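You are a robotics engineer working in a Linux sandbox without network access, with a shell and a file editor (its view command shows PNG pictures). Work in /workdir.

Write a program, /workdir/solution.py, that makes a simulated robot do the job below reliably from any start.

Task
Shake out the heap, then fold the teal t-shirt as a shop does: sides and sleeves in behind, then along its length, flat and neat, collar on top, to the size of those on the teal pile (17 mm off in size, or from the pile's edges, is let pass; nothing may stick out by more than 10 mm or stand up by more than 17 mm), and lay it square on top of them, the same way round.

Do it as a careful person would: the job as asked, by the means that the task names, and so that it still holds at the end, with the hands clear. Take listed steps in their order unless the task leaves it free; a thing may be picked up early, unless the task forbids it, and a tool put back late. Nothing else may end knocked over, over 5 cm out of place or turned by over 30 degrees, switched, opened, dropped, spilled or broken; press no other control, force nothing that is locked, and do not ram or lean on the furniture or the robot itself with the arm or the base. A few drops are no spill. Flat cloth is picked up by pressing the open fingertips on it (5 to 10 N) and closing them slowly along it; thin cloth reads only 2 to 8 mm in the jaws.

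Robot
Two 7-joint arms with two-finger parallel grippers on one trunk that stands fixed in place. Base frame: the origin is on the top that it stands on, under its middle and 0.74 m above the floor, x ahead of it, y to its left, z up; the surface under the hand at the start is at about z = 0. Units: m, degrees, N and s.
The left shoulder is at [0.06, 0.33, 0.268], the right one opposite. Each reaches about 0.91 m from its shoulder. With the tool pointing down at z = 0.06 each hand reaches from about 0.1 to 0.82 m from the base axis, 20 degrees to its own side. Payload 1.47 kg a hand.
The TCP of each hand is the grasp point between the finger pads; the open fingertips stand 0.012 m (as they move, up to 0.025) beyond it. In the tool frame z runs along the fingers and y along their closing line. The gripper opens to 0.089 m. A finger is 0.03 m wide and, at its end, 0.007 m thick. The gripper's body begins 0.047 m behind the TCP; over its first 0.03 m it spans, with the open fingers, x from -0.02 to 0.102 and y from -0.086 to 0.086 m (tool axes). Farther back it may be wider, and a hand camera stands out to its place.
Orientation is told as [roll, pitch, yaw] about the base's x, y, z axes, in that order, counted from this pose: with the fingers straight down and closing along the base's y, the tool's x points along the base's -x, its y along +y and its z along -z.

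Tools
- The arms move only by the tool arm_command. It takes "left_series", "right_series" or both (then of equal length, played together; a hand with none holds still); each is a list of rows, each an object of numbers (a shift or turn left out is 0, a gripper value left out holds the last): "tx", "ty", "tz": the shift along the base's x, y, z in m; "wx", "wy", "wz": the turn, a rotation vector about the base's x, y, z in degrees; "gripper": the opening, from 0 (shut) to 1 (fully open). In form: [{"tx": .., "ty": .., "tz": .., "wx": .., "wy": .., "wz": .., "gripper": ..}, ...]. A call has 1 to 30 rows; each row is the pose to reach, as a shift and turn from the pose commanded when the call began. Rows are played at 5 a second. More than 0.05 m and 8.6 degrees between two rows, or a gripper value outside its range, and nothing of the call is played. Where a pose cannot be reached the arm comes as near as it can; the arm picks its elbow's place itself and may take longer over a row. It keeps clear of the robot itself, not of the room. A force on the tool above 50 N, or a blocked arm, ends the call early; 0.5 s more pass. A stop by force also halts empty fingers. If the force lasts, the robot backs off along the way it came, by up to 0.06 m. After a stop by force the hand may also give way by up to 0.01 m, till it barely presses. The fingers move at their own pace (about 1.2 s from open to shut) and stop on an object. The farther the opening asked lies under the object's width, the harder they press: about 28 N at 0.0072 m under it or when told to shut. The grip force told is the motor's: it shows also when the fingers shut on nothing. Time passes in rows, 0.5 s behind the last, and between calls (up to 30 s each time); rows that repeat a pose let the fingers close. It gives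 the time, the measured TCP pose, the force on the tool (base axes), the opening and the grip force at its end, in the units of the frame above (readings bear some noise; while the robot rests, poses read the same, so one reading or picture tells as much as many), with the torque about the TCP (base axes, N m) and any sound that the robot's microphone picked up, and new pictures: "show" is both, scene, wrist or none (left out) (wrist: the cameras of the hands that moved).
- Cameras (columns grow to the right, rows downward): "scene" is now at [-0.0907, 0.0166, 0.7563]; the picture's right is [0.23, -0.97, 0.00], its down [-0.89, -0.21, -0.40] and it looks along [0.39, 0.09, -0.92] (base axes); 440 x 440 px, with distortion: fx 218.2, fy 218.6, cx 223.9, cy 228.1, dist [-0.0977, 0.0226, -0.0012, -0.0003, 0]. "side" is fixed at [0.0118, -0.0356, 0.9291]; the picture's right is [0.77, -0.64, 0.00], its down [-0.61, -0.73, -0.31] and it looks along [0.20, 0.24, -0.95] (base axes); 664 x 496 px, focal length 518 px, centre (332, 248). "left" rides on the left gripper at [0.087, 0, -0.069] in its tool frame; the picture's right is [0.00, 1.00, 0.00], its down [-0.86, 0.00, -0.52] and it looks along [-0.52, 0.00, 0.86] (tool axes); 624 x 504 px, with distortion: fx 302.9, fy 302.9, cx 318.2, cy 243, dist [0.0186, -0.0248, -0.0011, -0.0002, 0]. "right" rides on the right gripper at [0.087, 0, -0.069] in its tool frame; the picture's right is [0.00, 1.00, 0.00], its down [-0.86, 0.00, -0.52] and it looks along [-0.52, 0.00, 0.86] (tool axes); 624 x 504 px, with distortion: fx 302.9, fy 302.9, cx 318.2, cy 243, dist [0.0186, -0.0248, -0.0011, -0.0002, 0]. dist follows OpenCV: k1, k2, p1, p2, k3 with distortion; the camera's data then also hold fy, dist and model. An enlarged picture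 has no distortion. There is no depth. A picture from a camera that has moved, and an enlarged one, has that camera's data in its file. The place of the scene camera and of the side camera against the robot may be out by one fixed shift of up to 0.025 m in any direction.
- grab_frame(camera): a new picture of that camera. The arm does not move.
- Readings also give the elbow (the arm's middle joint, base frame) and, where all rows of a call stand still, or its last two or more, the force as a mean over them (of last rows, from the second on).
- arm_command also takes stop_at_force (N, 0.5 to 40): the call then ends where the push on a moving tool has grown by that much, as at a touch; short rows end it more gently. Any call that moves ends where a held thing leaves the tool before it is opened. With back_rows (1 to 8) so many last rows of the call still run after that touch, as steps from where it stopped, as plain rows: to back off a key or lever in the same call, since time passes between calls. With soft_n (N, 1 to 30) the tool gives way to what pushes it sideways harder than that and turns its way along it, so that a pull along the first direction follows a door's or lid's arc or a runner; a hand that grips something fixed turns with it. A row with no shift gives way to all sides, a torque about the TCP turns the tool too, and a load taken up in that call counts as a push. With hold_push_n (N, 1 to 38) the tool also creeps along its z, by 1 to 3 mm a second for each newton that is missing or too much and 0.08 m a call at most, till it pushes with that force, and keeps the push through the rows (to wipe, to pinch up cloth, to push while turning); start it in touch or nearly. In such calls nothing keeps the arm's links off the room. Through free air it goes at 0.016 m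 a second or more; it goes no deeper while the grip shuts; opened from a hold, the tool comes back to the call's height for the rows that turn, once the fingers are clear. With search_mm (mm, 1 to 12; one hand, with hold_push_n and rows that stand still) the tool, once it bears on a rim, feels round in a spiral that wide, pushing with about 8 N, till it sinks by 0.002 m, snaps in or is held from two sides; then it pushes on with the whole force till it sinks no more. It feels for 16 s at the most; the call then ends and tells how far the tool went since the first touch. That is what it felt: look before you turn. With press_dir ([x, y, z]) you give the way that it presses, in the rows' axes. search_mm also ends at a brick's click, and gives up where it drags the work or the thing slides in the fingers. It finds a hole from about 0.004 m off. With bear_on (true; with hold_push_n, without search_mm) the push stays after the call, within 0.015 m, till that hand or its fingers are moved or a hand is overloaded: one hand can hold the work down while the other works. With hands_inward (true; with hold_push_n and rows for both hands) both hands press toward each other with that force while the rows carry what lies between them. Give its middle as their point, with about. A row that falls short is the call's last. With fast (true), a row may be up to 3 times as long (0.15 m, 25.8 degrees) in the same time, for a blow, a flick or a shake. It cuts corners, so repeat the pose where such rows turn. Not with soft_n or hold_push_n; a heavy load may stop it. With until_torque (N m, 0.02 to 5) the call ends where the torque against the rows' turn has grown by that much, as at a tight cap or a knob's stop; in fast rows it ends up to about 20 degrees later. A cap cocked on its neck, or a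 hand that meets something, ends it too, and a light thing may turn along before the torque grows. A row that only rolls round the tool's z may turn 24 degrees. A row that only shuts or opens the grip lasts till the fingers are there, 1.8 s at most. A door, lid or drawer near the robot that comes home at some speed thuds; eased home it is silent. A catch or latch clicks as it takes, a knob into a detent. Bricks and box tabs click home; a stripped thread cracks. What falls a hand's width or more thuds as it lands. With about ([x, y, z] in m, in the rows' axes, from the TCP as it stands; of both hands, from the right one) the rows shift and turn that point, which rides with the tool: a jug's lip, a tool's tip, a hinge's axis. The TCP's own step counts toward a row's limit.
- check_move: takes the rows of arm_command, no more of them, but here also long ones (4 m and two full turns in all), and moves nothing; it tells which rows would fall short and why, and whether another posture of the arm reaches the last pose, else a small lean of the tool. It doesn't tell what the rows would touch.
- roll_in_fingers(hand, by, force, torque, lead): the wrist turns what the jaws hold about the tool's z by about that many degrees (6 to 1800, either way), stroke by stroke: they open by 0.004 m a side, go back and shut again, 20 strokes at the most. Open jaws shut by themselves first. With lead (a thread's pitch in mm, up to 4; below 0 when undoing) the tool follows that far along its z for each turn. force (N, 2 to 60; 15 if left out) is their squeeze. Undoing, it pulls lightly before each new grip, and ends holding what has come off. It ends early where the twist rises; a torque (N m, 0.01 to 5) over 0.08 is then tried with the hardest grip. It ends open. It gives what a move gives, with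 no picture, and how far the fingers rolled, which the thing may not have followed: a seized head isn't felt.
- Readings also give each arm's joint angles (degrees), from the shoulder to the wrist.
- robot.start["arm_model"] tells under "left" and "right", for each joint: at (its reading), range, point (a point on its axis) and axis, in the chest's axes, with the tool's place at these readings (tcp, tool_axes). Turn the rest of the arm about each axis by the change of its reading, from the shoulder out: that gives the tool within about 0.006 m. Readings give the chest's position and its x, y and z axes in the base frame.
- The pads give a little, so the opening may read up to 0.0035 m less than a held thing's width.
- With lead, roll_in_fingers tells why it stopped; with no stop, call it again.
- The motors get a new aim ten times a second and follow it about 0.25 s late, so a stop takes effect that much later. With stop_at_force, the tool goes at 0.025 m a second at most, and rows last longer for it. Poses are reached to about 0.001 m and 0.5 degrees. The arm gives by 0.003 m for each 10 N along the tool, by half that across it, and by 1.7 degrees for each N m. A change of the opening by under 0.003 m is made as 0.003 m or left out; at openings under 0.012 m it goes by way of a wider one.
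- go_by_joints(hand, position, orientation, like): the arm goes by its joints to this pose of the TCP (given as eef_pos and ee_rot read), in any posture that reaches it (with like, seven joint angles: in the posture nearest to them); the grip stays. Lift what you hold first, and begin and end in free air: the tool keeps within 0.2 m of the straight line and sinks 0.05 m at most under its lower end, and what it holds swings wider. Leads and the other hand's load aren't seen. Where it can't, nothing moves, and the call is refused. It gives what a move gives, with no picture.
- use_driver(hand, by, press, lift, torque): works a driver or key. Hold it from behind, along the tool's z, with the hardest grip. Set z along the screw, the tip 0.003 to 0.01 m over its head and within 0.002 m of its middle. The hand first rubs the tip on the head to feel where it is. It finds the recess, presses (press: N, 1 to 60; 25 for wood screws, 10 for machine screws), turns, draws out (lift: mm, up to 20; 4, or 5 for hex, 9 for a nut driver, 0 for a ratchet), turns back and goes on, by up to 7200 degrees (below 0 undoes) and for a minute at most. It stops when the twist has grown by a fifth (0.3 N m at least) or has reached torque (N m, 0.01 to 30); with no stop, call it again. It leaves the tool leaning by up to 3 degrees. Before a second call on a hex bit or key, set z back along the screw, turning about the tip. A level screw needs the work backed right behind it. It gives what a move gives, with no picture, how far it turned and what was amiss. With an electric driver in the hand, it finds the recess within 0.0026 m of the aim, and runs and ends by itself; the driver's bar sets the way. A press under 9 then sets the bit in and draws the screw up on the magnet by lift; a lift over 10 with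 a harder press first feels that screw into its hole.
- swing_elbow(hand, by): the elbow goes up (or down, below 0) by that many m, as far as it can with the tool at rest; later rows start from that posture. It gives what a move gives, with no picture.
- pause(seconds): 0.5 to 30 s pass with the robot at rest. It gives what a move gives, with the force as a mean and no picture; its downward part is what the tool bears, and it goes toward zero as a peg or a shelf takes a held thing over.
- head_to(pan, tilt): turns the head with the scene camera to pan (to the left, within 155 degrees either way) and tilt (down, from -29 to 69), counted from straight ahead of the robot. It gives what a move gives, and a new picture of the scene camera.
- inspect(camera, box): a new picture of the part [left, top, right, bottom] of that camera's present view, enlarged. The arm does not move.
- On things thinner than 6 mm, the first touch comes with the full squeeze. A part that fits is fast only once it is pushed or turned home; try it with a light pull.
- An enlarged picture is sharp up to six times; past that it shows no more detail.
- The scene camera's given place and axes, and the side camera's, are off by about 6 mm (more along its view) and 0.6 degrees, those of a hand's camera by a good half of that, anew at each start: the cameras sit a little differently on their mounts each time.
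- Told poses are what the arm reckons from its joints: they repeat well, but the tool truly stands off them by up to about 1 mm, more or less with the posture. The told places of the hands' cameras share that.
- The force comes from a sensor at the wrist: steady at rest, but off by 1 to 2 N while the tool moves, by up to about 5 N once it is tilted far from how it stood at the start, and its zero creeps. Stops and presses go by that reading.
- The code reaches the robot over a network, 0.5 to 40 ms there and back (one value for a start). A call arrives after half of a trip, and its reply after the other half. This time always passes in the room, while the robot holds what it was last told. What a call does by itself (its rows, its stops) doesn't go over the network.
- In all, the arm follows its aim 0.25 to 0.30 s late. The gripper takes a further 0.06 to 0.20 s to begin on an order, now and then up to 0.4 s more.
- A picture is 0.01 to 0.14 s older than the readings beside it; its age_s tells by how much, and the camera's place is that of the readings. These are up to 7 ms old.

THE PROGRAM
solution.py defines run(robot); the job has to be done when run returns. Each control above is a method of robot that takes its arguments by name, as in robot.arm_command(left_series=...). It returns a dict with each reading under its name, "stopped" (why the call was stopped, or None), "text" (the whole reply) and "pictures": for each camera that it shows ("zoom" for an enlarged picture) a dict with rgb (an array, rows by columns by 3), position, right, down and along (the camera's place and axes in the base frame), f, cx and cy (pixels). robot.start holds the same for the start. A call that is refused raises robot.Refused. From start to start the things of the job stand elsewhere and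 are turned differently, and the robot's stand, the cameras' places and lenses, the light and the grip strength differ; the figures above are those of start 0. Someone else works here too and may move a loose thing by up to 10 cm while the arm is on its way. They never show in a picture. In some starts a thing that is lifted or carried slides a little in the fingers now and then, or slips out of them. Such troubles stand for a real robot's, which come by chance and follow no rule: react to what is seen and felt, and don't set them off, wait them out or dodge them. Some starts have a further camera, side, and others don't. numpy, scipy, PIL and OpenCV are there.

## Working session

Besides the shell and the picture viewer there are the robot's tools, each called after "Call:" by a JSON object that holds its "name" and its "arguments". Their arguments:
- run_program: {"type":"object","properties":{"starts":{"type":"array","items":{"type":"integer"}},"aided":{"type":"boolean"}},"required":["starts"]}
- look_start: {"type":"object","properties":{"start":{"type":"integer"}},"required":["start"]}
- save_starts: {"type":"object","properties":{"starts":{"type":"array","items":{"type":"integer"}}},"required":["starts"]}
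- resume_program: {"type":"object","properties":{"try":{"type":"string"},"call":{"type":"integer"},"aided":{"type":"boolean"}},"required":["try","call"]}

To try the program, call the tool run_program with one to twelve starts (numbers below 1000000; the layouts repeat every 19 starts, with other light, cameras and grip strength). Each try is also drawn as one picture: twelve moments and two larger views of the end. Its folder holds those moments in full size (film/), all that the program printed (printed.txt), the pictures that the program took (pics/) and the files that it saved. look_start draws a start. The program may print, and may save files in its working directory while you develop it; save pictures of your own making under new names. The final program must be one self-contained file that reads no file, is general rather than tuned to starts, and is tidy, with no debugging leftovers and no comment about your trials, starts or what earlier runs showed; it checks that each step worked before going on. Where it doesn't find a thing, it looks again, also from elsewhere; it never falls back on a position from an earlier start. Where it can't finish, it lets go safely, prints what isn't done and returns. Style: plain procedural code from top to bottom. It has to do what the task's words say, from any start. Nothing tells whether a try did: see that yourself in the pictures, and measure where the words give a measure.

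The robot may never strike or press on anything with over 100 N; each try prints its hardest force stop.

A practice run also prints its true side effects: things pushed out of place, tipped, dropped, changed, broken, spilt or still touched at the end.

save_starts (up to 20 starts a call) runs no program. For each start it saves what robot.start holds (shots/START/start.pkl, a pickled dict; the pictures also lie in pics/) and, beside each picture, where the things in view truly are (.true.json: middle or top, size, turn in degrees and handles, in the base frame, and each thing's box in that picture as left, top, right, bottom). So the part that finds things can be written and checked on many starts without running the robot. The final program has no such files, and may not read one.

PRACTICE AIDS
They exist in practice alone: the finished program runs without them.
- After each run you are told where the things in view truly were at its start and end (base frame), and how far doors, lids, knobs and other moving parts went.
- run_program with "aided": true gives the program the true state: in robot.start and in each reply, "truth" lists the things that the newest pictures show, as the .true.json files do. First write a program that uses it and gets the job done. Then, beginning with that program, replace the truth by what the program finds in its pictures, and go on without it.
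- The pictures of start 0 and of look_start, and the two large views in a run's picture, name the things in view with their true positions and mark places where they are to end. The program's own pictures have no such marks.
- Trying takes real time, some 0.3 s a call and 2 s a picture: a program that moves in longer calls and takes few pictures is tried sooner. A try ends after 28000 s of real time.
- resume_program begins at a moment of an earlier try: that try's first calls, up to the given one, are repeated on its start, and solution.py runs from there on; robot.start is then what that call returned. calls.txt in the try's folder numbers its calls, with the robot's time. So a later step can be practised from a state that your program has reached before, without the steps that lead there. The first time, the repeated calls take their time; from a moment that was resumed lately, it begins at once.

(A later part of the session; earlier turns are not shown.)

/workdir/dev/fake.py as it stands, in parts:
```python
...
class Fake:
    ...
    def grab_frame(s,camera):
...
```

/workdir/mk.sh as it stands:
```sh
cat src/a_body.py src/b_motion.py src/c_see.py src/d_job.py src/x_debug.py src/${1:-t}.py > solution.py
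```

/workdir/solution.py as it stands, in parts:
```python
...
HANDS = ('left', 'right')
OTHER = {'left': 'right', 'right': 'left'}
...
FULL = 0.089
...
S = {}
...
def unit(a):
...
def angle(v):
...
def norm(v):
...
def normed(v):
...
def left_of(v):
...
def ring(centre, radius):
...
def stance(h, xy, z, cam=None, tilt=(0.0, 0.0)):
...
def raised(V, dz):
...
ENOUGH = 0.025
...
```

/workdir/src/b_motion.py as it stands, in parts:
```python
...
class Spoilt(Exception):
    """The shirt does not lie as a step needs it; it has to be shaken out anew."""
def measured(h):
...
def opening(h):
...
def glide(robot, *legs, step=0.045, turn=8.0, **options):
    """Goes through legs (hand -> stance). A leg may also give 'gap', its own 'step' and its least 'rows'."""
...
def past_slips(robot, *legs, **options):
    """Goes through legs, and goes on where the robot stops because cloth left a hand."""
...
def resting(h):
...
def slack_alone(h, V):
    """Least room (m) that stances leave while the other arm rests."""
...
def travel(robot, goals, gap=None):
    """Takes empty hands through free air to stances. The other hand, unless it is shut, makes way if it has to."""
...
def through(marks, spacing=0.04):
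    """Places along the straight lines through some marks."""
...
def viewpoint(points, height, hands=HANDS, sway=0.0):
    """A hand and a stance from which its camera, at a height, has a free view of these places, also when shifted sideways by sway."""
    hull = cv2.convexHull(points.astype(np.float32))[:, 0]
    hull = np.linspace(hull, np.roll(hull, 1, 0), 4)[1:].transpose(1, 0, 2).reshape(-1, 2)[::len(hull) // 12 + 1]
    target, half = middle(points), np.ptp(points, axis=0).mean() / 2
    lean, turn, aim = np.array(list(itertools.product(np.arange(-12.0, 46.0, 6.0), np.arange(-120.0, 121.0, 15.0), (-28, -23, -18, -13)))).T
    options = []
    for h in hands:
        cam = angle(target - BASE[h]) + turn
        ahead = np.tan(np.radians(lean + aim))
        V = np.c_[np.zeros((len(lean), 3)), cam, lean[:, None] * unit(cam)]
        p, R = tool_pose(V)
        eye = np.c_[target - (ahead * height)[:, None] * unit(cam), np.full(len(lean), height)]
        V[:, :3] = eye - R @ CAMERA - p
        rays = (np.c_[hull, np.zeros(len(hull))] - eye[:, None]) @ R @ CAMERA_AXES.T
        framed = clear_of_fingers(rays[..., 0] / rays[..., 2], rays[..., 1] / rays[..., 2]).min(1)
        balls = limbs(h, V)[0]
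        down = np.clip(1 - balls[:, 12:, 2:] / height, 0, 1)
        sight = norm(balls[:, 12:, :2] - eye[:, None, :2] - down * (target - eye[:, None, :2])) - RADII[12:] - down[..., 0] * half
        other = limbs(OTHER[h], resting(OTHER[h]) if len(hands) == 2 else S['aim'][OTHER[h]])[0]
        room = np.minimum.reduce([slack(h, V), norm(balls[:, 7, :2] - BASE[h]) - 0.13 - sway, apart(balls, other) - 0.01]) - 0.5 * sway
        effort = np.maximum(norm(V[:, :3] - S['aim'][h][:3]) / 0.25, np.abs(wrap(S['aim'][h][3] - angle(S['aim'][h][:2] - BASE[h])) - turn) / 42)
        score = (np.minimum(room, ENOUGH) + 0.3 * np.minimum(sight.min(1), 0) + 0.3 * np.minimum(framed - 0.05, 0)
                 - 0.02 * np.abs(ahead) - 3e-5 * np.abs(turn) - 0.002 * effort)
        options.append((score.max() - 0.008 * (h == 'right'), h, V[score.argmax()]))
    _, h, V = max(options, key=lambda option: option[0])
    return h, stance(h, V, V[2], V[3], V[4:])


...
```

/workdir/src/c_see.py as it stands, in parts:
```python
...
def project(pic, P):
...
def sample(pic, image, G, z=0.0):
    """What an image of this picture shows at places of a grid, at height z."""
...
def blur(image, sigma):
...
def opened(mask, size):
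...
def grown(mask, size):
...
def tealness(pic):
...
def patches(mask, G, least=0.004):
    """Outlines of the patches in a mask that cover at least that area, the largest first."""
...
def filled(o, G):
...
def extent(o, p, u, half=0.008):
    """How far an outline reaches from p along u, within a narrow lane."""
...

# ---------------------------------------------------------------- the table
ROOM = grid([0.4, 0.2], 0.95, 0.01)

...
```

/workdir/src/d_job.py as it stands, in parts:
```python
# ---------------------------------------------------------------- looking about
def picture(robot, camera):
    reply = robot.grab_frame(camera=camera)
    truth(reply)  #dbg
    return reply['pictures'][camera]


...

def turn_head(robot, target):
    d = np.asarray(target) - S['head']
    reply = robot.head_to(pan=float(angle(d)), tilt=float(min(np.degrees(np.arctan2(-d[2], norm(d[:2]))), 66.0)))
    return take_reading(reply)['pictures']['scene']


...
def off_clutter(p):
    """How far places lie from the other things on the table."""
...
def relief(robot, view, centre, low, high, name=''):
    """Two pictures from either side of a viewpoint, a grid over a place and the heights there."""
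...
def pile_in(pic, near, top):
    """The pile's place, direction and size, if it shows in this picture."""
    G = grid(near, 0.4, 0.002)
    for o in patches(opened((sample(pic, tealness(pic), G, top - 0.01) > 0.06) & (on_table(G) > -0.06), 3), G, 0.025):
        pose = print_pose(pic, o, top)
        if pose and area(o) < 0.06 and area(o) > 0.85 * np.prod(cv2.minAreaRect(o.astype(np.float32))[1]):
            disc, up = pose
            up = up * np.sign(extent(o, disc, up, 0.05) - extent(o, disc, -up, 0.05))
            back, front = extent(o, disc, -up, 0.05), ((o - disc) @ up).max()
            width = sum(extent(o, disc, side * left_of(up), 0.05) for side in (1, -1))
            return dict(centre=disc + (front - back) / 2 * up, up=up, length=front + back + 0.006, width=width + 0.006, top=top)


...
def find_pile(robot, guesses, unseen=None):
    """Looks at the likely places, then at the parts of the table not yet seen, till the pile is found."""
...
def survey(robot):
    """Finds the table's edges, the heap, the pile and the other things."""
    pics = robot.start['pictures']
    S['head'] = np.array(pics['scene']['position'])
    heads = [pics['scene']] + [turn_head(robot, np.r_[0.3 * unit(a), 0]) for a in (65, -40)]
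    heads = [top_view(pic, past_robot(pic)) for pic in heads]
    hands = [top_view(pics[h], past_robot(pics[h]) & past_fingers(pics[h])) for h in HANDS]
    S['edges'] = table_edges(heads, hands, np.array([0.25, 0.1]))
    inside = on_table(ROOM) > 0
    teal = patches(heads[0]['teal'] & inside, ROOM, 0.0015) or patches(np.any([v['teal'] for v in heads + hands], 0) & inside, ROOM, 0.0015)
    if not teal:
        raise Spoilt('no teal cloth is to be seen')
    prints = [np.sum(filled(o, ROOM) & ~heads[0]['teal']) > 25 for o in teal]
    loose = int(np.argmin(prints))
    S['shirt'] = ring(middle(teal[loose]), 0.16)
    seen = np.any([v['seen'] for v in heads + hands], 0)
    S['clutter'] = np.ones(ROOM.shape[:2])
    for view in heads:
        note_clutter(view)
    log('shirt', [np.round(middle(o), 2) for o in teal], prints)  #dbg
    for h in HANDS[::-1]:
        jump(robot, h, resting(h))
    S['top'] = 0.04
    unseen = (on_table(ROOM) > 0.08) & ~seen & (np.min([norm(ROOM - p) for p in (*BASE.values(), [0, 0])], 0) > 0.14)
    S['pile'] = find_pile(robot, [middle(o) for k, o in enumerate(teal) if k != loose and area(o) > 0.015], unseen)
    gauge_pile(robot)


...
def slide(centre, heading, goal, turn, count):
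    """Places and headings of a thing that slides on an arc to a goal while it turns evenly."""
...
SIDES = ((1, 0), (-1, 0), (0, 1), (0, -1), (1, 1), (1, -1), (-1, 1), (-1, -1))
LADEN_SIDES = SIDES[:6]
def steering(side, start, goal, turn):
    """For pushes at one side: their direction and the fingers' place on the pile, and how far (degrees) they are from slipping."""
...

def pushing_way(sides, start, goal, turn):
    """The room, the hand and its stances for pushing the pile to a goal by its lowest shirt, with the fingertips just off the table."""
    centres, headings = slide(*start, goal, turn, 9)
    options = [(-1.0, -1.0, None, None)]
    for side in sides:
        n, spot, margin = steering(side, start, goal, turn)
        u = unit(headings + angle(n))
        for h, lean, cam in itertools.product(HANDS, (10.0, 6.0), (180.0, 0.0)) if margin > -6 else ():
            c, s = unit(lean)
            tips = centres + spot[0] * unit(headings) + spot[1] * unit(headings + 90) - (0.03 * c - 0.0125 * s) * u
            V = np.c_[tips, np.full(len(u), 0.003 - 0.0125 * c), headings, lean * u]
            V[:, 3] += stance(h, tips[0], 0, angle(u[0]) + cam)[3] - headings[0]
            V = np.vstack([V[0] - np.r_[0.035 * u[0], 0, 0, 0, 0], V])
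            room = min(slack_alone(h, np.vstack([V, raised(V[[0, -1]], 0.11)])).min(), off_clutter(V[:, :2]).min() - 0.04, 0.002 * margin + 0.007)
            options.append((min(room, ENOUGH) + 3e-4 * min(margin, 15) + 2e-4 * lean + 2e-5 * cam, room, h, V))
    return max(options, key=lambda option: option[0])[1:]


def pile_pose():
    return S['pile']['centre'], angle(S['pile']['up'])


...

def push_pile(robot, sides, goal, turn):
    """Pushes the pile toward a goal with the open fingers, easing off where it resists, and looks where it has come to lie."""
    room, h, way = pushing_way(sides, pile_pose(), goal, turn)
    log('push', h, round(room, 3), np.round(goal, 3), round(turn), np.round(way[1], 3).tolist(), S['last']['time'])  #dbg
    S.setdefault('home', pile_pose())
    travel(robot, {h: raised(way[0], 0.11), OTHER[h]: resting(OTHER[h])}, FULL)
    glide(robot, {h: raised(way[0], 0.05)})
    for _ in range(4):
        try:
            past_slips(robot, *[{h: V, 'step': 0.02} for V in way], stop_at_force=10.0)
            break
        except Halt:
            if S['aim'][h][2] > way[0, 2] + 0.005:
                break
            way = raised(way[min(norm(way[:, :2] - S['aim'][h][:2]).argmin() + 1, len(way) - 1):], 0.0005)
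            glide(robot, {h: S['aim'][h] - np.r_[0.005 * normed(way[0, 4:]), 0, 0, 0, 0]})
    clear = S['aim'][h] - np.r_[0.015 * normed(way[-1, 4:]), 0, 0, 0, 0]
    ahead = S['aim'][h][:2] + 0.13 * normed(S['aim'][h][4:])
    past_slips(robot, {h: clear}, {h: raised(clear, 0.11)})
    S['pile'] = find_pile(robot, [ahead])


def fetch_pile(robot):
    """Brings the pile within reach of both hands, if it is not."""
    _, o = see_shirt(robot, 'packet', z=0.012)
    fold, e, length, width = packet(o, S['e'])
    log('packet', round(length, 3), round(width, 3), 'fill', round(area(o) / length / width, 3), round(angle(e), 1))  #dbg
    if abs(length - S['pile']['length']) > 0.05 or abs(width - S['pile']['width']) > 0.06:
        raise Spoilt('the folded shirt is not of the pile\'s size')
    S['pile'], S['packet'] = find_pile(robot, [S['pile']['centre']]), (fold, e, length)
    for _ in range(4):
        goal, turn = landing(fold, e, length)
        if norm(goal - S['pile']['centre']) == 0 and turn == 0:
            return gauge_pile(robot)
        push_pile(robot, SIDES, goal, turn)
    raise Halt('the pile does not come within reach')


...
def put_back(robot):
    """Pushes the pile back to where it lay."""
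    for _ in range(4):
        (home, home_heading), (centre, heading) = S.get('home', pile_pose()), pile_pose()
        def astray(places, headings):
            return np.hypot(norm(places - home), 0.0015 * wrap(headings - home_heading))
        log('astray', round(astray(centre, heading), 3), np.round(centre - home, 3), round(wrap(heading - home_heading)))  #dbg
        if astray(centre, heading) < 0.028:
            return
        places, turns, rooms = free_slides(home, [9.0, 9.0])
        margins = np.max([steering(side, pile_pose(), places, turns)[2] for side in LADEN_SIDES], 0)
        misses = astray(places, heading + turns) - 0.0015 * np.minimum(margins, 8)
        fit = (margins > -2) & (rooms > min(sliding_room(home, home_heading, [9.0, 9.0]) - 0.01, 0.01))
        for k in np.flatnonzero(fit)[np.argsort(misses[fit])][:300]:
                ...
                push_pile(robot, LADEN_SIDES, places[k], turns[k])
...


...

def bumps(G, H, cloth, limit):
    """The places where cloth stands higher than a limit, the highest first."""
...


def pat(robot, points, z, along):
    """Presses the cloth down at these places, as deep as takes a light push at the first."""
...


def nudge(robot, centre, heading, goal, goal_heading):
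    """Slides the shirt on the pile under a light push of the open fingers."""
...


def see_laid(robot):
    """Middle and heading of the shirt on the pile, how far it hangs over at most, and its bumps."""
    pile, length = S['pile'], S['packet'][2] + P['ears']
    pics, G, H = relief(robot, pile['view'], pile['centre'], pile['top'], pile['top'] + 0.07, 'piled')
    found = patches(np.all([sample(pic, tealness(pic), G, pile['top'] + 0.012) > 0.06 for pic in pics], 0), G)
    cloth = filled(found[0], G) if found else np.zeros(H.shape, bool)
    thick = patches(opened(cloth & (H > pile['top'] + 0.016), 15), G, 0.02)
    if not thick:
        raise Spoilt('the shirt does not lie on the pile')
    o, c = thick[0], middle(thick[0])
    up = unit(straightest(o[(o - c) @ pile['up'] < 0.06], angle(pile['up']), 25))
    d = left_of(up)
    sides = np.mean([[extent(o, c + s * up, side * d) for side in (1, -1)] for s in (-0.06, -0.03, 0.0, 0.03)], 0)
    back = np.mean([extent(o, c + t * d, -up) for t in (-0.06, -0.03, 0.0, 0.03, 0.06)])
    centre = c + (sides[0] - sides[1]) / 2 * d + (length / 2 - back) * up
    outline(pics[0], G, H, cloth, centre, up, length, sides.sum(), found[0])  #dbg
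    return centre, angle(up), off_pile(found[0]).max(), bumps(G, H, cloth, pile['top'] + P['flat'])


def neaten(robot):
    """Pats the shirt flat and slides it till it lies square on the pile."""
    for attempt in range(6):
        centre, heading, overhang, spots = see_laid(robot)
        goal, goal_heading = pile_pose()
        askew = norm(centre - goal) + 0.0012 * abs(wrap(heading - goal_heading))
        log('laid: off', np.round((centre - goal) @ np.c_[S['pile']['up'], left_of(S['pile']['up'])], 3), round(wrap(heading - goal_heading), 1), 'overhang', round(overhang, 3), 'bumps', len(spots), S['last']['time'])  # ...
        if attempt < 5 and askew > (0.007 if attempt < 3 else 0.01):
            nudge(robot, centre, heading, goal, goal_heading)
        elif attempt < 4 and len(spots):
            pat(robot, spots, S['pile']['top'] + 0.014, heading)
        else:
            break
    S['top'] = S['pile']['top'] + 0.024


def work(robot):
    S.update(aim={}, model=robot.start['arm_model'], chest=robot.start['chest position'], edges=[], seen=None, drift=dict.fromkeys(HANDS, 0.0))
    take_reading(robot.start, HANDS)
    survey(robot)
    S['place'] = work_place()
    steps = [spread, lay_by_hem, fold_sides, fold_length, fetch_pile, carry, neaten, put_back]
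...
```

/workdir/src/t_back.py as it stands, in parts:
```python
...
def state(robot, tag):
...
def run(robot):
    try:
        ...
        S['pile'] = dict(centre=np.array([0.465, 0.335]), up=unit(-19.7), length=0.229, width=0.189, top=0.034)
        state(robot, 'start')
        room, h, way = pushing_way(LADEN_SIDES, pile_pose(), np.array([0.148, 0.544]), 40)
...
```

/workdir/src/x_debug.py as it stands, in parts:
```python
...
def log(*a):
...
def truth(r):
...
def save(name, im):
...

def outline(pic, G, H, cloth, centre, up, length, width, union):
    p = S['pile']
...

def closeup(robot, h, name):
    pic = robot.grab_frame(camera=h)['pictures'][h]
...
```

```bash
cd /workdir && cp -r src src_032 && python3 - <<'E'
import re
def sub(f,a,b,n=1):
    s=open(f).read(); assert s.count(a)>=1,(f,a); assert n!=1 or s.count(a)==1,(f,a,s.count(a)); open(f,'w').write(s.replace(a,b))
def between(f,a,b,new):
    s=open(f).read(); i=s.index(a); j=s.index(b,i) if b else len(s); open(f,'w').write(s[:i]+new+s[j:])
sub('src/b_motion.py',"options.append((score.max() - 0.008 * (h == 'right'), h, V[score.argmax()]))","options.append((score.max(), h, V[score.argmax()]))")
sub('src/c_see.py','''# ---------------------------------------------------------------- the table
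''','''MOUNT_SHIFTS = np.array(list(itertools.product(range(-9, 10), range(-7, 8), range(-12, 18)))) / 1000


def note_mount(h, pic):
    """Scores the shifts of a hand camera on its mount by how well they fit the edges of the open fingers in a picture."""
    p, R = measured(h)
    k = np.linspace(0, 1, 12)[:, None]
    edges = np.vstack([[-0.011, 0, 0.012] + k * [0.022, 0, 0], [0.015, 0, 0.006] - k * [0, 0, 0.028]])
    rim = np.vstack([edges + [0, side * opening(h) / 2, 0] for side in (1, -1)])
    light = blur(np.log(pic['rgb'].mean(2) + 10), 1.0)
    slope = np.clip(np.roll(light, -2, 1) - np.roll(light, 2, 1), -0.5, 0.5)
    uv = project(pic, p + (rim - MOUNT_SHIFTS[:, None]) @ R.T).astype(np.float32)
    S['fit'][h] += (cv2.remap(slope, uv[..., 0], uv[..., 1], cv2.INTER_LINEAR) * -np.sign(rim[:, 1])).mean(1)
    weights = np.maximum(S['fit'][h] - 0.9 * S['fit'][h].max(), 0) + 1e-12
    S['mount'][h] = weights @ MOUNT_SHIFTS / weights.sum()
    log('   mount', h, np.round(S['mount'][h] * 1000, 1), round(S['fit'][h].max(), 2)) if S['fit'][h].max() < 1.2 else 0  #dbg


# ---------------------------------------------------------------- the table
''')
J='src/d_job.py'
between(J,'def picture(robot, camera):','def turn_head(','''def picture(robot, h, calibrate=False):
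    reply = robot.grab_frame(camera=h)
    truth(reply)  #dbg
    pic = reply['pictures'][h]
    if calibrate and opening(h) > FULL - 0.001:
        note_mount(h, pic)
    return dict(pic, position=pic['position'] + measured(h)[1] @ S['mount'][h])


def look_from_above(robot, points, height, hands=HANDS, sway=0.0):
    h, V = viewpoint(points, height, hands, sway)
    travel(robot, {h: V, OTHER[h]: resting(OTHER[h])} if len(hands) == 2 else {h: V}, FULL)
    return (h, V), picture(robot, h, calibrate=True)


''')
sub(J,"width = sum(extent(o, disc, side * left_of(up), 0.05) for side in (1, -1))","width = 2 * min(extent(o, disc, side * left_of(up), 0.05) for side in (1, -1))")
sub(J,"""    S['head'] = np.array(pics['scene']['position'])
""","""    S['head'] = np.array(pics['scene']['position'])
    for h in HANDS:
        note_mount(h, pics[h])
""")
between(J,'def pushing_way(','def pile_pose(','''def shoving(places, headings, z, leans, cams):
    """The room, the hand and its stances for taking the front of the open fingers, from a little way back, through places at a height."""
    u, options = unit(headings), []
    for h, (rank, lean), cam in itertools.product(HANDS, enumerate(leans), cams):
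        c, s = unit(lean)
        tips = places - (0.015 * c * (1 + min(6 * s, 1)) - 0.0125 * s) * u
        V = np.c_[tips, np.full(len(u), z - 0.0125 * c), headings, lean * u]
        V[:, 3] += stance(h, tips[0], 0, headings[0] + cam)[3] - headings[0]
        V = np.vstack([V[0] - np.r_[0.035 * u[0], 0, 0, 0, 0], V])
        room = min(slack_alone(h, np.vstack([V, raised(V[[0, -1]], 0.11)])).min(), off_clutter(V[:, :2]).min() - 0.04)
        options.append((min(room, ENOUGH) - 0.001 * rank + 2e-5 * cam, room, h, V))
    return max(options, key=lambda option: option[0])[1:]


def pushing_way(sides, start, goal, turn):
    """The room, the hand and its stances for pushing the pile to a goal by its lowest shirt, with the fingertips just off the table."""
    centres, headings = slide(*start, goal, turn, 9)
    options = [(-1.0, -1.0, None, None)]
    for side in sides:
        n, spot, margin = steering(side, start, goal, turn)
        if margin > -6:
            room, h, V = shoving(centres + spot[0] * unit(headings) + spot[1] * unit(headings + 90), headings + angle(n), 0.003,
                                 (10.0, 6.0), (180.0, 0.0) if sides is SIDES else (180.0,))
            room = min(room, 0.002 * margin + 0.007)
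            options.append((min(room, ENOUGH) + 3e-4 * min(margin, 15), room, h, V))
    return max(options, key=lambda option: option[0])[1:]


''')
between(J,'def push_pile(','def fetch_pile(','''def shove(robot, h, way, felt):
    """Follows a pushing way. Over so many of its first stances the hand goes slowly, and eases off where it meets more than a light thing."""
    travel(robot, {h: raised(way[0], 0.11), OTHER[h]: resting(OTHER[h])}, FULL)
    S['seen'] = None
    glide(robot, {h: raised(way[0], 0.05)})
    forward, k = unit(angle(way[1, :2] - way[0, :2]) + way[:, 3] - way[0, 3]), 0
    for _ in range(4):
        try:
            past_slips(robot, *[{h: V, 'step': 0.02} for V in way[k:max(felt, k + 1)]], stop_at_force=10.0)
            past_slips(robot, *[{h: V} for V in way[max(felt, k + 1):]])
            break
        except Halt:
            if S['aim'][h][2] > way[0, 2] + 0.005:
                break
            way, k = raised(way, 0.0005), min(norm(way[:, :2] - S['aim'][h][:2]).argmin() + 1, len(way) - 1)
            glide(robot, {h: S['aim'][h] - np.r_[0.005 * forward[k], 0, 0, 0, 0]})
    clear = S['aim'][h] - np.r_[0.015 * forward[norm(way[:, :2] - S['aim'][h][:2]).argmin()], 0, 0, 0, 0]
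    past_slips(robot, {h: clear}, {h: raised(clear, 0.11)})


def push_pile(robot, sides, goal, turn):
    """Pushes the pile toward a goal and looks where it has come to lie. With the shirt on top it goes briskly, or the shirt would creep."""
    room, h, way = pushing_way(sides, pile_pose(), goal, turn)
    log('push', h, round(room, 3), np.round(goal, 3), round(turn), np.round(way[1], 3).tolist(), S['last']['time'])  #dbg
    S.setdefault('home', pile_pose())
    if sides is not SIDES:
        way = np.vstack([way[0], through(way[1:], 1.0)[::max(int(0.03 / norm(way[2, :2] - way[1, :2])), 1)][:-1], way[-1]])
    shove(robot, h, way, len(way) if sides is SIDES else 2)
    S['pile'] = find_pile(robot, [S['aim'][h][:2] + 0.145 * normed(S['aim'][h][4:])])


''')
between(J,'def nudge(','def work(','''def see_laid(robot):
    """For the fold, the two sides and the collar of the shirt on the pile: how far it hangs over, and where most. Also its heights over the pile."""
    pile = S['pile']
    pics, G, H = relief(robot, pile['view'], pile['centre'], pile['top'], pile['top'] + 0.07, 'piled')
    found = patches(opened(np.all([sample(pic, tealness(pic), G, pile['top'] + 0.02) > 0.06 for pic in pics], 0), 5), G)
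    H = blur(H - pile['top'], 5) * ~grown(~filled(found[0], G), 25) if found else 0 * H
    if np.sum(H > 0.016) < 15000:
        raise Spoilt('the shirt does not lie on the pile')
    o, edges = found[0] - pile['centre'], []
    for turn, size in ((180, 'length'), (90, 'width'), (-90, 'width'), (0, 'length')):
        out = unit(angle(pile['up']) + turn)
        over = o @ out - pile[size] / 2
        edges.append((over.max(), pile[size] / 2 * out + np.mean(o[over > over.max() - 0.004] @ left_of(out)) * left_of(out), out))
    outline(pics[0], G, H)  #dbg
    log('laid: over', np.round([e[0] for e in edges], 3), 'top', round(H.max(), 3), S['last']['time'])  #dbg
    return edges, G, H


def square(robot, place, out, inward=0.0, z=-0.002):
    """Pushes an edge of the shirt that hangs over back with the open fingers, as far as the pile's edge."""
    pile, along = S['pile'], left_of(out)
    reach = abs(along @ pile['up']) * pile['length'] / 2 + abs(out @ pile['up']) * pile['width'] / 2 - 0.062
    spot = pile['centre'] + (place @ out - inward) * out + np.clip(place @ along, -reach, reach) * along
    if abs(along @ pile['up']) > 0.5:
        spot -= max((spot - pile['centre']) @ pile['up'] - 0.015, 0) * pile['up']
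    room, h, way = shoving(spot + np.outer([0.008, 0], out), np.full(2, angle(-out)), pile['top'] + z, (0.0, 6.0, 12.0), (180.0, 0.0))
    log('square', h, round(room, 3), np.round(way[-1], 3).tolist())  #dbg
    if room > 0:
        shove(robot, h, way, len(way))


def neaten(robot):
    """Pushes the shirt square on the pile and pats it flat."""
    pats = 0
    for attempt in range(7):
        edges, G, H = see_laid(robot)
        over, place, out = max(edges[:3], key=lambda edge: edge[0])
        if over > 0.05:
            raise Spoilt('the shirt hangs off the pile')
        if attempt < 6 and over > (0.006 if attempt < 3 else 0.009):
            square(robot, place, out)
        elif attempt < 6 and pats < 3 and H.max() > (0.041 if pats else 0.038):
            pat(robot, bumps(G, H, 0.036), S['pile']['top'] + 0.02, angle(S['pile']['up']))
            pats += 1
        else:
            break
    S['top'] = S['pile']['top'] + 0.03


''')
between(J,'def bumps(','def pat(','''def bumps(G, H, limit):
    """The places where cloth stands higher than a limit, the highest first."""
    H, spots = H.copy(), []
    while H.max() > limit and len(spots) < 9:
        spots.append(G[np.unravel_index(H.argmax(), H.shape)])
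        H[norm(G - spots[-1]) < 0.04] = 0
    return np.array(spots)


''')
sub(J,"edges=[], seen=None, drift=dict.fromkeys(HANDS, 0.0))","edges=[], seen=None, drift=dict.fromkeys(HANDS, 0.0),\n             fit=dict.fromkeys(HANDS, 0.0), mount={})")
between('src/x_debug.py','def outline(','def closeup(','''def outline(pic, G, H):
    p = S['pile']
    a = np.arange(-0.16, 0.1601, 0.001)
    Q = p['centre'] - a[:, None, None] * p['up'] - a[None, :, None] * left_of(p['up'])
    M = ((Q - G[0, 0]) / 0.001).astype('f4')
    rgb = np.ascontiguousarray(sample(pic, pic['rgb'], Q, p['top'] + 0.02)[..., ::-1].clip(0, 255).astype('u1'))
    col = cv2.applyColorMap(np.clip((H - 0.006) / 0.05 * 255, 0, 255).astype('u1'), cv2.COLORMAP_JET)
    col = cv2.remap(col, M[..., 0], M[..., 1], cv2.INTER_LINEAR)
    box = np.array([[x * p['width'] / 2, y * p['length'] / 2] for x, y in ((1, 1), (1, -1), (-1, -1), (-1, 1))])
    for im in (rgb, col):
        cv2.polylines(im, [np.round(160 - 1000 * box).astype('i4')], True, (0, 0, 255), 1)
    save('rpiled', np.hstack([rgb, col[:, 40:-40]]))


''')
s=open('src/t_back.py').read()
i=s.index("        state(robot, 'start')")
s=s[:i]+'''        S['fit'], S['mount'] = dict.fromkeys(HANDS, 0.0), {}
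        S['pile']['view'], _ = look_from_above(robot, ring(S['pile']['centre'], 0.16), 0.4, sway=0.035)
        state(robot, 'start')
        edges, G, H = see_laid(robot)
        square(robot, edges[1][2] * 0.0945, edges[1][2], 0.014, 0.011)
        edges, G, H = see_laid(robot)
        state(robot, 'shifted')
        square(robot, *edges[2][1:])
        edges, G, H = see_laid(robot)
        state(robot, 'squared')
        square(robot, *edges[0][1:])
        edges, G, H = see_laid(robot)
        state(robot, 'fold squared')
        S['home'], S['top'] = (np.array([0.147, 0.541]), 19.3), 0.064
        put_back(robot)
        state(robot, 'back')
        see_laid(robot)
    except Exception:
        log(traceback.format_exc())
'''
open('src/t_back.py','w').write(s)
E
sed -i 's/if astray(centre, heading) < 0.028:/if astray(centre, heading) < 0.033:/' src/d_job.py; sh mk.sh t_back && python3 -c "
g={}; exec(open('solution.py').read(),g); globals().update(g)
S.update(edges=[(unit(0), 0.74, 'back'), (unit(180), 0.07, False), (unit(-90), 0.46, 'end')],clutter=np.ones(ROOM.shape[:2]),pile = dict(centre=np.array([0.465, 0.335]), up=unit(-19.7), length=0.229, width=0.189, top=0.034))
r,h,way=pushing_way(LADEN_SIDES, pile_pose(), np.array([0.148, 0.544]), 40); print(r,h,np.round(way,3))
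print(np.round(np.vstack([way[0], through(way[1:], 1.0)[::max(int(0.03 / norm(way[2, :2] - way[1, :2])), 1)][:-1], way[-1]]),3))
"
```

```text
0.02757882369793352 left [[ 5.4900e-01  1.9100e-01 -9.0000e-03 -6.4700e+01 -4.2740e+00  9.0410e+00]
 [ 5.3400e-01  2.2300e-01 -9.0000e-03 -6.4700e+01 -4.2740e+00  9.0410e+00]
 [ 5.1300e-01  2.6700e-01 -9.0000e-03 -5.9700e+01 -5.0450e+00  8.6340e+00]
 [ 4.8800e-01  3.0900e-01 -9.0000e-03 -5.4700e+01 -5.7790e+00  8.1610e+00]
 [ 4.5900e-01  3.4900e-01 -9.0000e-03 -4.9700e+01 -6.4680e+00  7.6270e+00]
 [ 4.2800e-01  3.8600e-01 -9.0000e-03 -4.4699e+01 -7.1080e+00  7.0340e+00]
 [ 3.9300e-01  4.2000e-01 -9.0000e-03 -3.9699e+01 -7.6940e+00  6.3880e+00]
 [ 3.5500e-01  4.5100e-01 -9.0000e-03 -3.4699e+01 -8.2220e+00  5.6930e+00]
 [ 3.1500e-01  4.7800e-01 -9.0000e-03 -2.9699e+01 -8.6860e+00  4.9540e+00]
 [ 2.7300e-01  5.0200e-01 -9.0000e-03 -2.4699e+01 -9.0850e+00  4.1790e+00]]
[[ 5.4900e-01  1.9100e-01 -9.0000e-03 -6.4700e+01 -4.2740e+00  9.0410e+00]
 [ 5.3400e-01  2.2300e-01 -9.0000e-03 -6.4700e+01 -4.2740e+00  9.0410e+00]
 [ 5.3000e-01  2.3000e-01 -9.0000e-03 -6.3867e+01 -4.4020e+00  8.9730e+00]
 [ 5.2700e-01  2.3800e-01 -9.0000e-03 -6.3033e+01 -4.5310e+00  8.9050e+00]
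 [ 5.2300e-01  2.4500e-01 -9.0000e-03 -6.2200e+01 -4.6590e+00  8.8370e+00]
 [ 5.2000e-01  2.5200e-01 -9.0000e-03 -6.1367e+01 -4.7880e+00  8.7700e+00]
 [ 5.1600e-01  2.6000e-01 -9.0000e-03 -6.0533e+01 -4.9170e+00  8.7020e+00]
 [ 5.1300e-01  2.6700e-01 -9.0000e-03 -5.9700e+01 -5.0450e+00  8.6340e+00]
 [ 5.0800e-01  2.7400e-01 -9.0000e-03 -5.8867e+01 -5.1680e+00  8.5550e+00]
 [ 5.0400e-01  2.8100e-01 -9.0000e-03 -5.8033e+01 -5.2900e+00  8.4760e+00]
 [ 5.0000e-01  2.8800e-01 -9.0000e-03 -5.7200e+01 -5.4120e+00  8.3980e+00]
 [ 4.9600e-01  2.9500e-01 -9.0000e-03 -5.6366e+01 -5.5340e+00  8.3190e+00]
 [ 4.9200e-01  3.0200e-01 -9.0000e-03 -5.5533e+01 -5.6560e+00  8.2400e+00]
 [ 4.8800e-01  3.0900e-01 -9.0000e-03 -5.4700e+01 -5.7790e+00  8.1610e+00]
 [ 4.8300e-01  3.1500e-01 -9.0000e-03 -5.3866e+01 -5.8940e+00  8.0720e+00]
 [ 4.7800e-01  3.2200e-01 -9.0000e-03 -5.3033e+01 -6.0080e+00  7.9830e+00]
 [ 4.7400e-01  3.2900e-01 -9.0000e-03 -5.2200e+01 -6.1230e+00  7.8940e+00]
 [ 4.6900e-01  3.3500e-01 -9.0000e-03 -5.1366e+01 -6.2380e+00  7.8050e+00]
 [ 4.6400e-01  3.4200e-01 -9.0000e-03 -5.0533e+01 -6.3530e+00  7.7160e+00]
 [ 4.5900e-01  3.4900e-01 -9.0000e-03 -4.9700e+01 -6.4680e+00  7.6270e+00]
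 [ 4.5400e-01  3.5500e-01 -9.0000e-03 -4.8866e+01 -6.5750e+00  7.5280e+00]
 [ 4.4900e-01  3.6100e-01 -9.0000e-03 -4.8033e+01 -6.6810e+00  7.4290e+00]
 [ 4.4400e-01  3.6700e-01 -9.0000e-03 -4.7200e+01 -6.7880e+00  7.3300e+00]
 [ 4.3800e-01  3.7300e-01 -9.0000e-03 -4.6366e+01 -6.8950e+00  7.2310e+00]
 [ 4.3300e-01  3.7900e-01 -9.0000e-03 -4.5533e+01 -7.0010e+00  7.1330e+00]
 [ 4.2800e-01  3.8600e-01 -9.0000e-03 -4.4699e+01 -7.1080e+00  7.0340e+00]
 [ 4.2200e-01  3.9100e-01 -9.0000e-03 -4.3866e+01 -7.2060e+00  6.9260e+00]
 [ 4.1600e-01  3.9700e-01 -9.0000e-03 -4.3033e+01 -7.3030e+00  6.8180e+00]
 [ 4.1000e-01  4.0300e-01 -9.0000e-03 -4.2199e+01 -7.4010e+00  6.7110e+00]
 [ 4.0500e-01  4.0800e-01 -9.0000e-03 -4.1366e+01 -7.4990e+00  6.6030e+00]
 [ 3.9900e-01  4.1400e-01 -9.0000e-03 -4.0533e+01 -7.5960e+00  6.4950e+00]
 [ 3.9300e-01  4.2000e-01 -9.0000e-03 -3.9699e+01 -7.6940e+00  6.3880e+00]
 [ 3.8700e-01  4.2500e-01 -9.0000e-03 -3.8866e+01 -7.7820e+00  6.2720e+00]
 [ 3.8000e-01  4.3000e-01 -9.0000e-03 -3.8033e+01 -7.8700e+00  6.1560e+00]
 [ 3.7400e-01  4.3500e-01 -9.0000e-03 -3.7199e+01 -7.9580e+00  6.0400e+00]
 [ 3.6800e-01  4.4000e-01 -9.0000e-03 -3.6366e+01 -8.0460e+00  5.9240e+00]
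 [ 3.6200e-01  4.4600e-01 -9.0000e-03 -3.5533e+01 -8.1340e+00  5.8090e+00]
 [ 3.5500e-01  4.5100e-01 -9.0000e-03 -3.4699e+01 -8.2220e+00  5.6930e+00]
 [ 3.4900e-01  4.5500e-01 -9.0000e-03 -3.3866e+01 -8.2990e+00  5.5700e+00]
 [ 3.4200e-01  4.6000e-01 -9.0000e-03 -3.3033e+01 -8.3760e+00  5.4470e+00]
 [ 3.3500e-01  4.6400e-01 -9.0000e-03 -3.2199e+01 -8.4540e+00  5.3240e+00]
 [ 3.2800e-01  4.6900e-01 -9.0000e-03 -3.1366e+01 -8.5310e+00  5.2010e+00]
 [ 3.2200e-01  4.7400e-01 -9.0000e-03 -3.0532e+01 -8.6090e+00  5.0770e+00]
 [ 3.1500e-01  4.7800e-01 -9.0000e-03 -2.9699e+01 -8.6860e+00  4.9540e+00]
 [ 3.0800e-01  4.8200e-01 -9.0000e-03 -2.8866e+01 -8.7530e+00  4.8250e+00]
 [ 3.0100e-01  4.8600e-01 -9.0000e-03 -2.8032e+01 -8.8190e+00  4.6960e+00]
 [ 2.9400e-01  4.9000e-01 -9.0000e-03 -2.7199e+01 -8.8860e+00  4.5660e+00]
 [ 2.8700e-01  4.9400e-01 -9.0000e-03 -2.6366e+01 -8.9520e+00  4.4370e+00]
 [ 2.8000e-01  4.9800e-01 -9.0000e-03 -2.5532e+01 -9.0190e+00  4.3080e+00]
 [ 2.7300e-01  5.0200e-01 -9.0000e-03 -2.4699e+01 -9.0850e+00  4.1790e+00]]
```

```bash
cd /workdir && python3 - <<'E'
s=open('src/d_job.py').read()
a=s.index("    if sides is not SIDES:\n        way = np.vstack([way[0], through"); b=s.index("    shove(robot, h, way, len(way) if sides")
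s=s[:a]+s[b:]
s=s.replace("past_slips(robot, *[{h: V} for V in way[max(felt, k + 1):]])","past_slips(robot, *[{h: V} for V in way[max(felt, k + 1):]], step=0.03)")
open('src/d_job.py','w').write(s)
E
sh mk.sh t_back && python3 -m pyflakes solution.py 2>/dev/null | head; python3 -c "exec(open('solution.py').read())"
```

```text
(no output)
```

Call:
{"name": "resume_program", "arguments": {"try": "032_start9", "call": 147, "aided": true}}

```text
start 9: the program ran to its end; ended at 351 s after 51 calls; force stops 0; side effects: none; picture: runs/034_start9/film.png
truly, at the start (base frame, m): teal t-shirt middle [0.169, 0.057, 0.032], its own corners (two of the hem, then the upper outer ends) [[0.165, 0.136, 0.001], [0.174, 0.064, 0.001], [0.071, 0.008, 0.001], [0.246, 0.112, 0.001]], the middle of its top edge [0.147, -0.027, 0.005], 20% lying open; folded teal t-shirt middle [0.147, 0.539, 0.031], turned -71.0 degrees; folded teal t-shirt middle [0.155, 0.549, 0.01], turned -74.0 degrees
truly, at the end (base frame, m): teal t-shirt middle [0.135, 0.535, 0.056], its own corners (two of the hem, then the upper outer ends) [[0.197, 0.611, 0.046], [0.201, 0.521, 0.043], [0.172, 0.522, 0.063], [0.14, 0.549, 0.052]], the middle of its top edge [0.25, 0.582, 0.043], 29% lying open; folded teal t-shirt middle [0.148, 0.538, 0.031], turned -70.0 degrees; folded teal t-shirt middle [0.153, 0.545, 0.01], turned -73.0 degrees; duster middle [0.281, 0.764, 0.018], its own corners [[0.374, 0.816, 0.005], [0.371, 0.729, 0.01], [0.189, 0.758, 0.001], [0.242, 0.85, 0.001]], 25% lying open
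```

```bash
cd /workdir && cut -c1-260 runs/034_start9/log.txt | grep -v "truth"; python3 dev/sheet.py 034 9 'rpiled' 260 1
```

```text
   mount left [-2.4  0.   7.5] 0.38
start 293.1 pile [0.464 0.332] -20.0 lower [0.004 0.007] -3.0 tee [-0.012  0.002] [[-104, -85], [107, -81], [102, 96], [-106, 87]] 0.078 tips [-0.043 -0.05 ]
relief piled median 0.030 p95 0.041 p99.5 0.042
laid: over [ 0.004  0.002 -0.003  0.006] top 0.042 295.6
square left 0.066 [0.497, 0.425, 0.032, 70.3, -0.0, -0.0]
relief piled median 0.033 p95 0.042 p99.5 0.043
laid: over [ 0.004 -0.001 -0.002  0.006] top 0.044 309.5
shifted 309.5 pile [0.464 0.332] -20.0 lower [0.004 0.007] -3.0 tee [-0.012  0.002] [[-104, -86], [107, -81], [102, 95], [-106, 87]] 0.078 tips [-0.016 -0.072]
square left 0.048 [0.404, 0.241, 0.02, -109.7, 0.0, 0.0]
relief piled median 0.031 p95 0.041 p99.5 0.043
laid: over [ 0.004  0.    -0.004  0.007] top 0.043 326.4
squared 326.4 pile [0.464 0.333] -20.0 lower [0.004 0.006] -3.0 tee [-0.011  0.002] [[-104, -86], [108, -80], [101, 95], [-107, 86]] 0.078 tips [-0.07  -0.028]
square left -0.003 [0.339, 0.368, 0.02, 160.3, 0.0, -0.0]
relief piled median 0.033 p95 0.042 p99.5 0.043
laid: over [ 0.004  0.    -0.004  0.007] top 0.043 329.6
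fold squared 329.6 pile [0.464 0.333] -20.0 lower [0.004 0.006] -3.0 tee [-0.011  0.002] [[-104, -86], [108, -80], [101, 95], [-107, 86]] 0.078 tips [-0.016 -0.073]
astray 0.383 [ 0.318 -0.206] -39
push left 0.026 [0.147 0.541] 40 [0.534, 0.223, -0.009, -64.7, -4.274, 9.041] 329.6
      elbow left 344.9 [0.106 0.14  0.182] [0.122 0.123 0.121]
      elbow left 346.1 [0.009 0.037 0.072] [0.095 0.09  0.075]
   mount left [-2.5  0.   7.6] 0.73
clutter 41 [0.25 0.75] [0.3  0.81]
pile {'centre': [0.146, 0.548], 'up': [0.932, 0.362], 'length': 0.239, 'width': 0.171, 'top': 0.064} 21.2
astray 0.007 [-0.001  0.007] 2
back 347.5 pile [0.148 0.538] 20.0 lower [0.007 0.005] -3.0 tee [-0.013  0.002] [[-108, 86], [-105, -87], [107, -81], [102, 95]] 0.078 tips [-0.04   0.059]
      elbow left 348.8 [0.092 0.111 0.132] [0.102 0.071 0.04 ]
      elbow left 350.1 [0.012 0.022 0.036] [0.105 0.076 0.049]
relief piled median 0.001 p95 0.012 p99.5 0.046
Traceback (most recent call last):
  File "solution.py", line 1864, in run
    see_laid(robot)
    ~~~~~~~~^^^^^^^
  File "solution.py", line 1664, in see_laid
    raise Spoilt('the shirt does not lie on the pile')
<run_path>.Spoilt: the shirt does not lie on the pile
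```

View /tmp/a.png

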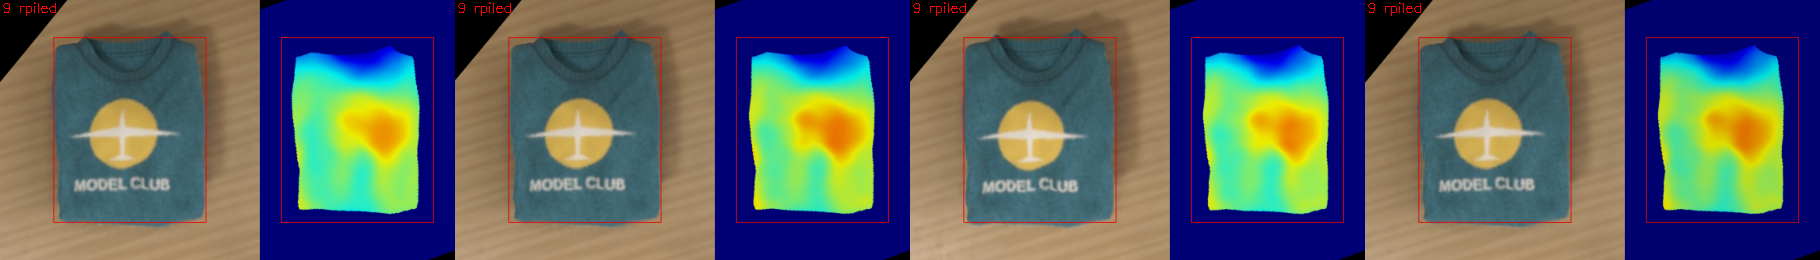

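```bash
cd /workdir && python3 - <<'E'
s=open('src/t_back.py').read()
i=s.index("        edges, G, H = see_laid(robot)")
s=s[:i]+'''        left = left_of(S['pile']['up'])
        for out, depth in ((left, 0.024), (left, 0.034), (-left, 0.016), (-left, 0.026)):
            square(robot, out * 0.0945 - 0.01 * S['pile']['up'], out, depth, 0.011)
            edges, G, H = see_laid(robot)
            state(robot, 'shifted %g' % depth)
    except Exception:
        log(traceback.format_exc())
'''
open('src/t_back.py','w').write(s)
E
sh mk.sh t_back; python3 -c "exec(open('solution.py').read())"
```

```text
(no output)
```

Call:
{"name": "resume_program", "arguments": {"try": "032_start9", "call": 147, "aided": true}}

```text
start 9: the program ran to its end; ended at 353 s after 45 calls; force stops 0; side effects: tee pile was pushed out of place; picture: runs/035_start9/film.png
truly, at the start (base frame, m): teal t-shirt middle [0.169, 0.057, 0.032], its own corners (two of the hem, then the upper outer ends) [[0.165, 0.136, 0.001], [0.174, 0.064, 0.001], [0.071, 0.008, 0.001], [0.246, 0.112, 0.001]], the middle of its top edge [0.147, -0.027, 0.005], 20% lying open; folded teal t-shirt middle [0.147, 0.539, 0.031], turned -71.0 degrees; folded teal t-shirt middle [0.155, 0.549, 0.01], turned -74.0 degrees
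truly, at the end (base frame, m): teal t-shirt middle [0.452, 0.334, 0.057], its own corners (two of the hem, then the upper outer ends) [[0.548, 0.35, 0.046], [0.495, 0.281, 0.044], [0.472, 0.301, 0.065], [0.464, 0.341, 0.054]], the middle of its top edge [0.57, 0.297, 0.043], 27% lying open; folded teal t-shirt middle [0.464, 0.332, 0.031], turned -110.0 degrees; folded teal t-shirt middle [0.47, 0.337, 0.01], turned -113.0 degrees
```

```bash
cd /workdir && cut -c1-260 runs/035_start9/log.txt | grep -v "truth"; python3 dev/sheet.py 035 9 'rpiled' 260 1
```

```text
   mount left [-2.3  0.   7.5] 0.39
start 293.1 pile [0.464 0.332] -20.0 lower [0.004 0.007] -3.0 tee [-0.012  0.002] [[-104, -85], [107, -81], [102, 96], [-106, 87]] 0.078 tips [-0.043 -0.05 ]
square left 0.064 [0.484, 0.419, 0.032, 70.3, -0.0, -0.0]
relief piled median 0.031 p95 0.041 p99.5 0.043
laid: over [ 0.004 -0.006 -0.002  0.007] top 0.043 304.9
shifted 0.024 304.9 pile [0.464 0.332] -20.0 lower [0.004 0.007] -3.0 tee [-0.012 -0.   ] [[-105, -86], [107, -81], [100, 93], [-107, 82]] 0.079 tips [-0.016 -0.072]
square left 0.063 [0.481, 0.409, 0.032, 70.3, -0.0, -0.0]
relief piled median 0.034 p95 0.043 p99.5 0.045
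laid: over [ 0.005 -0.01   0.     0.007] top 0.045 317.6
shifted 0.034 317.6 pile [0.464 0.332] -20.0 lower [0.004 0.007] -3.0 tee [-0.013 -0.004] [[-104, -88], [107, -83], [99, 89], [-107, 77]] 0.08 tips [-0.016 -0.072]
square left 0.056 [0.424, 0.25, 0.032, -109.7, 0.0, 0.0]
relief piled median 0.033 p95 0.042 p99.5 0.045
laid: over [ 0.005 -0.01  -0.001  0.007] top 0.044 334.8
shifted 0.016 334.8 pile [0.464 0.332] -20.0 lower [0.004 0.007] -3.0 tee [-0.013 -0.004] [[-103, -89], [107, -84], [99, 89], [-107, 77]] 0.08 tips [-0.07  -0.027]
square left 0.056 [0.427, 0.26, 0.032, -109.7, 0.0, 0.0]
relief piled median 0.034 p95 0.043 p99.5 0.045
laid: over [ 0.004 -0.009 -0.003  0.006] top 0.045 352.0
shifted 0.026 352.0 pile [0.464 0.332] -20.0 lower [0.004 0.007] -3.0 tee [-0.012 -0.002] [[-101, -89], [105, -85], [99, 90], [-107, 77]] 0.081 tips [-0.07  -0.027]
```

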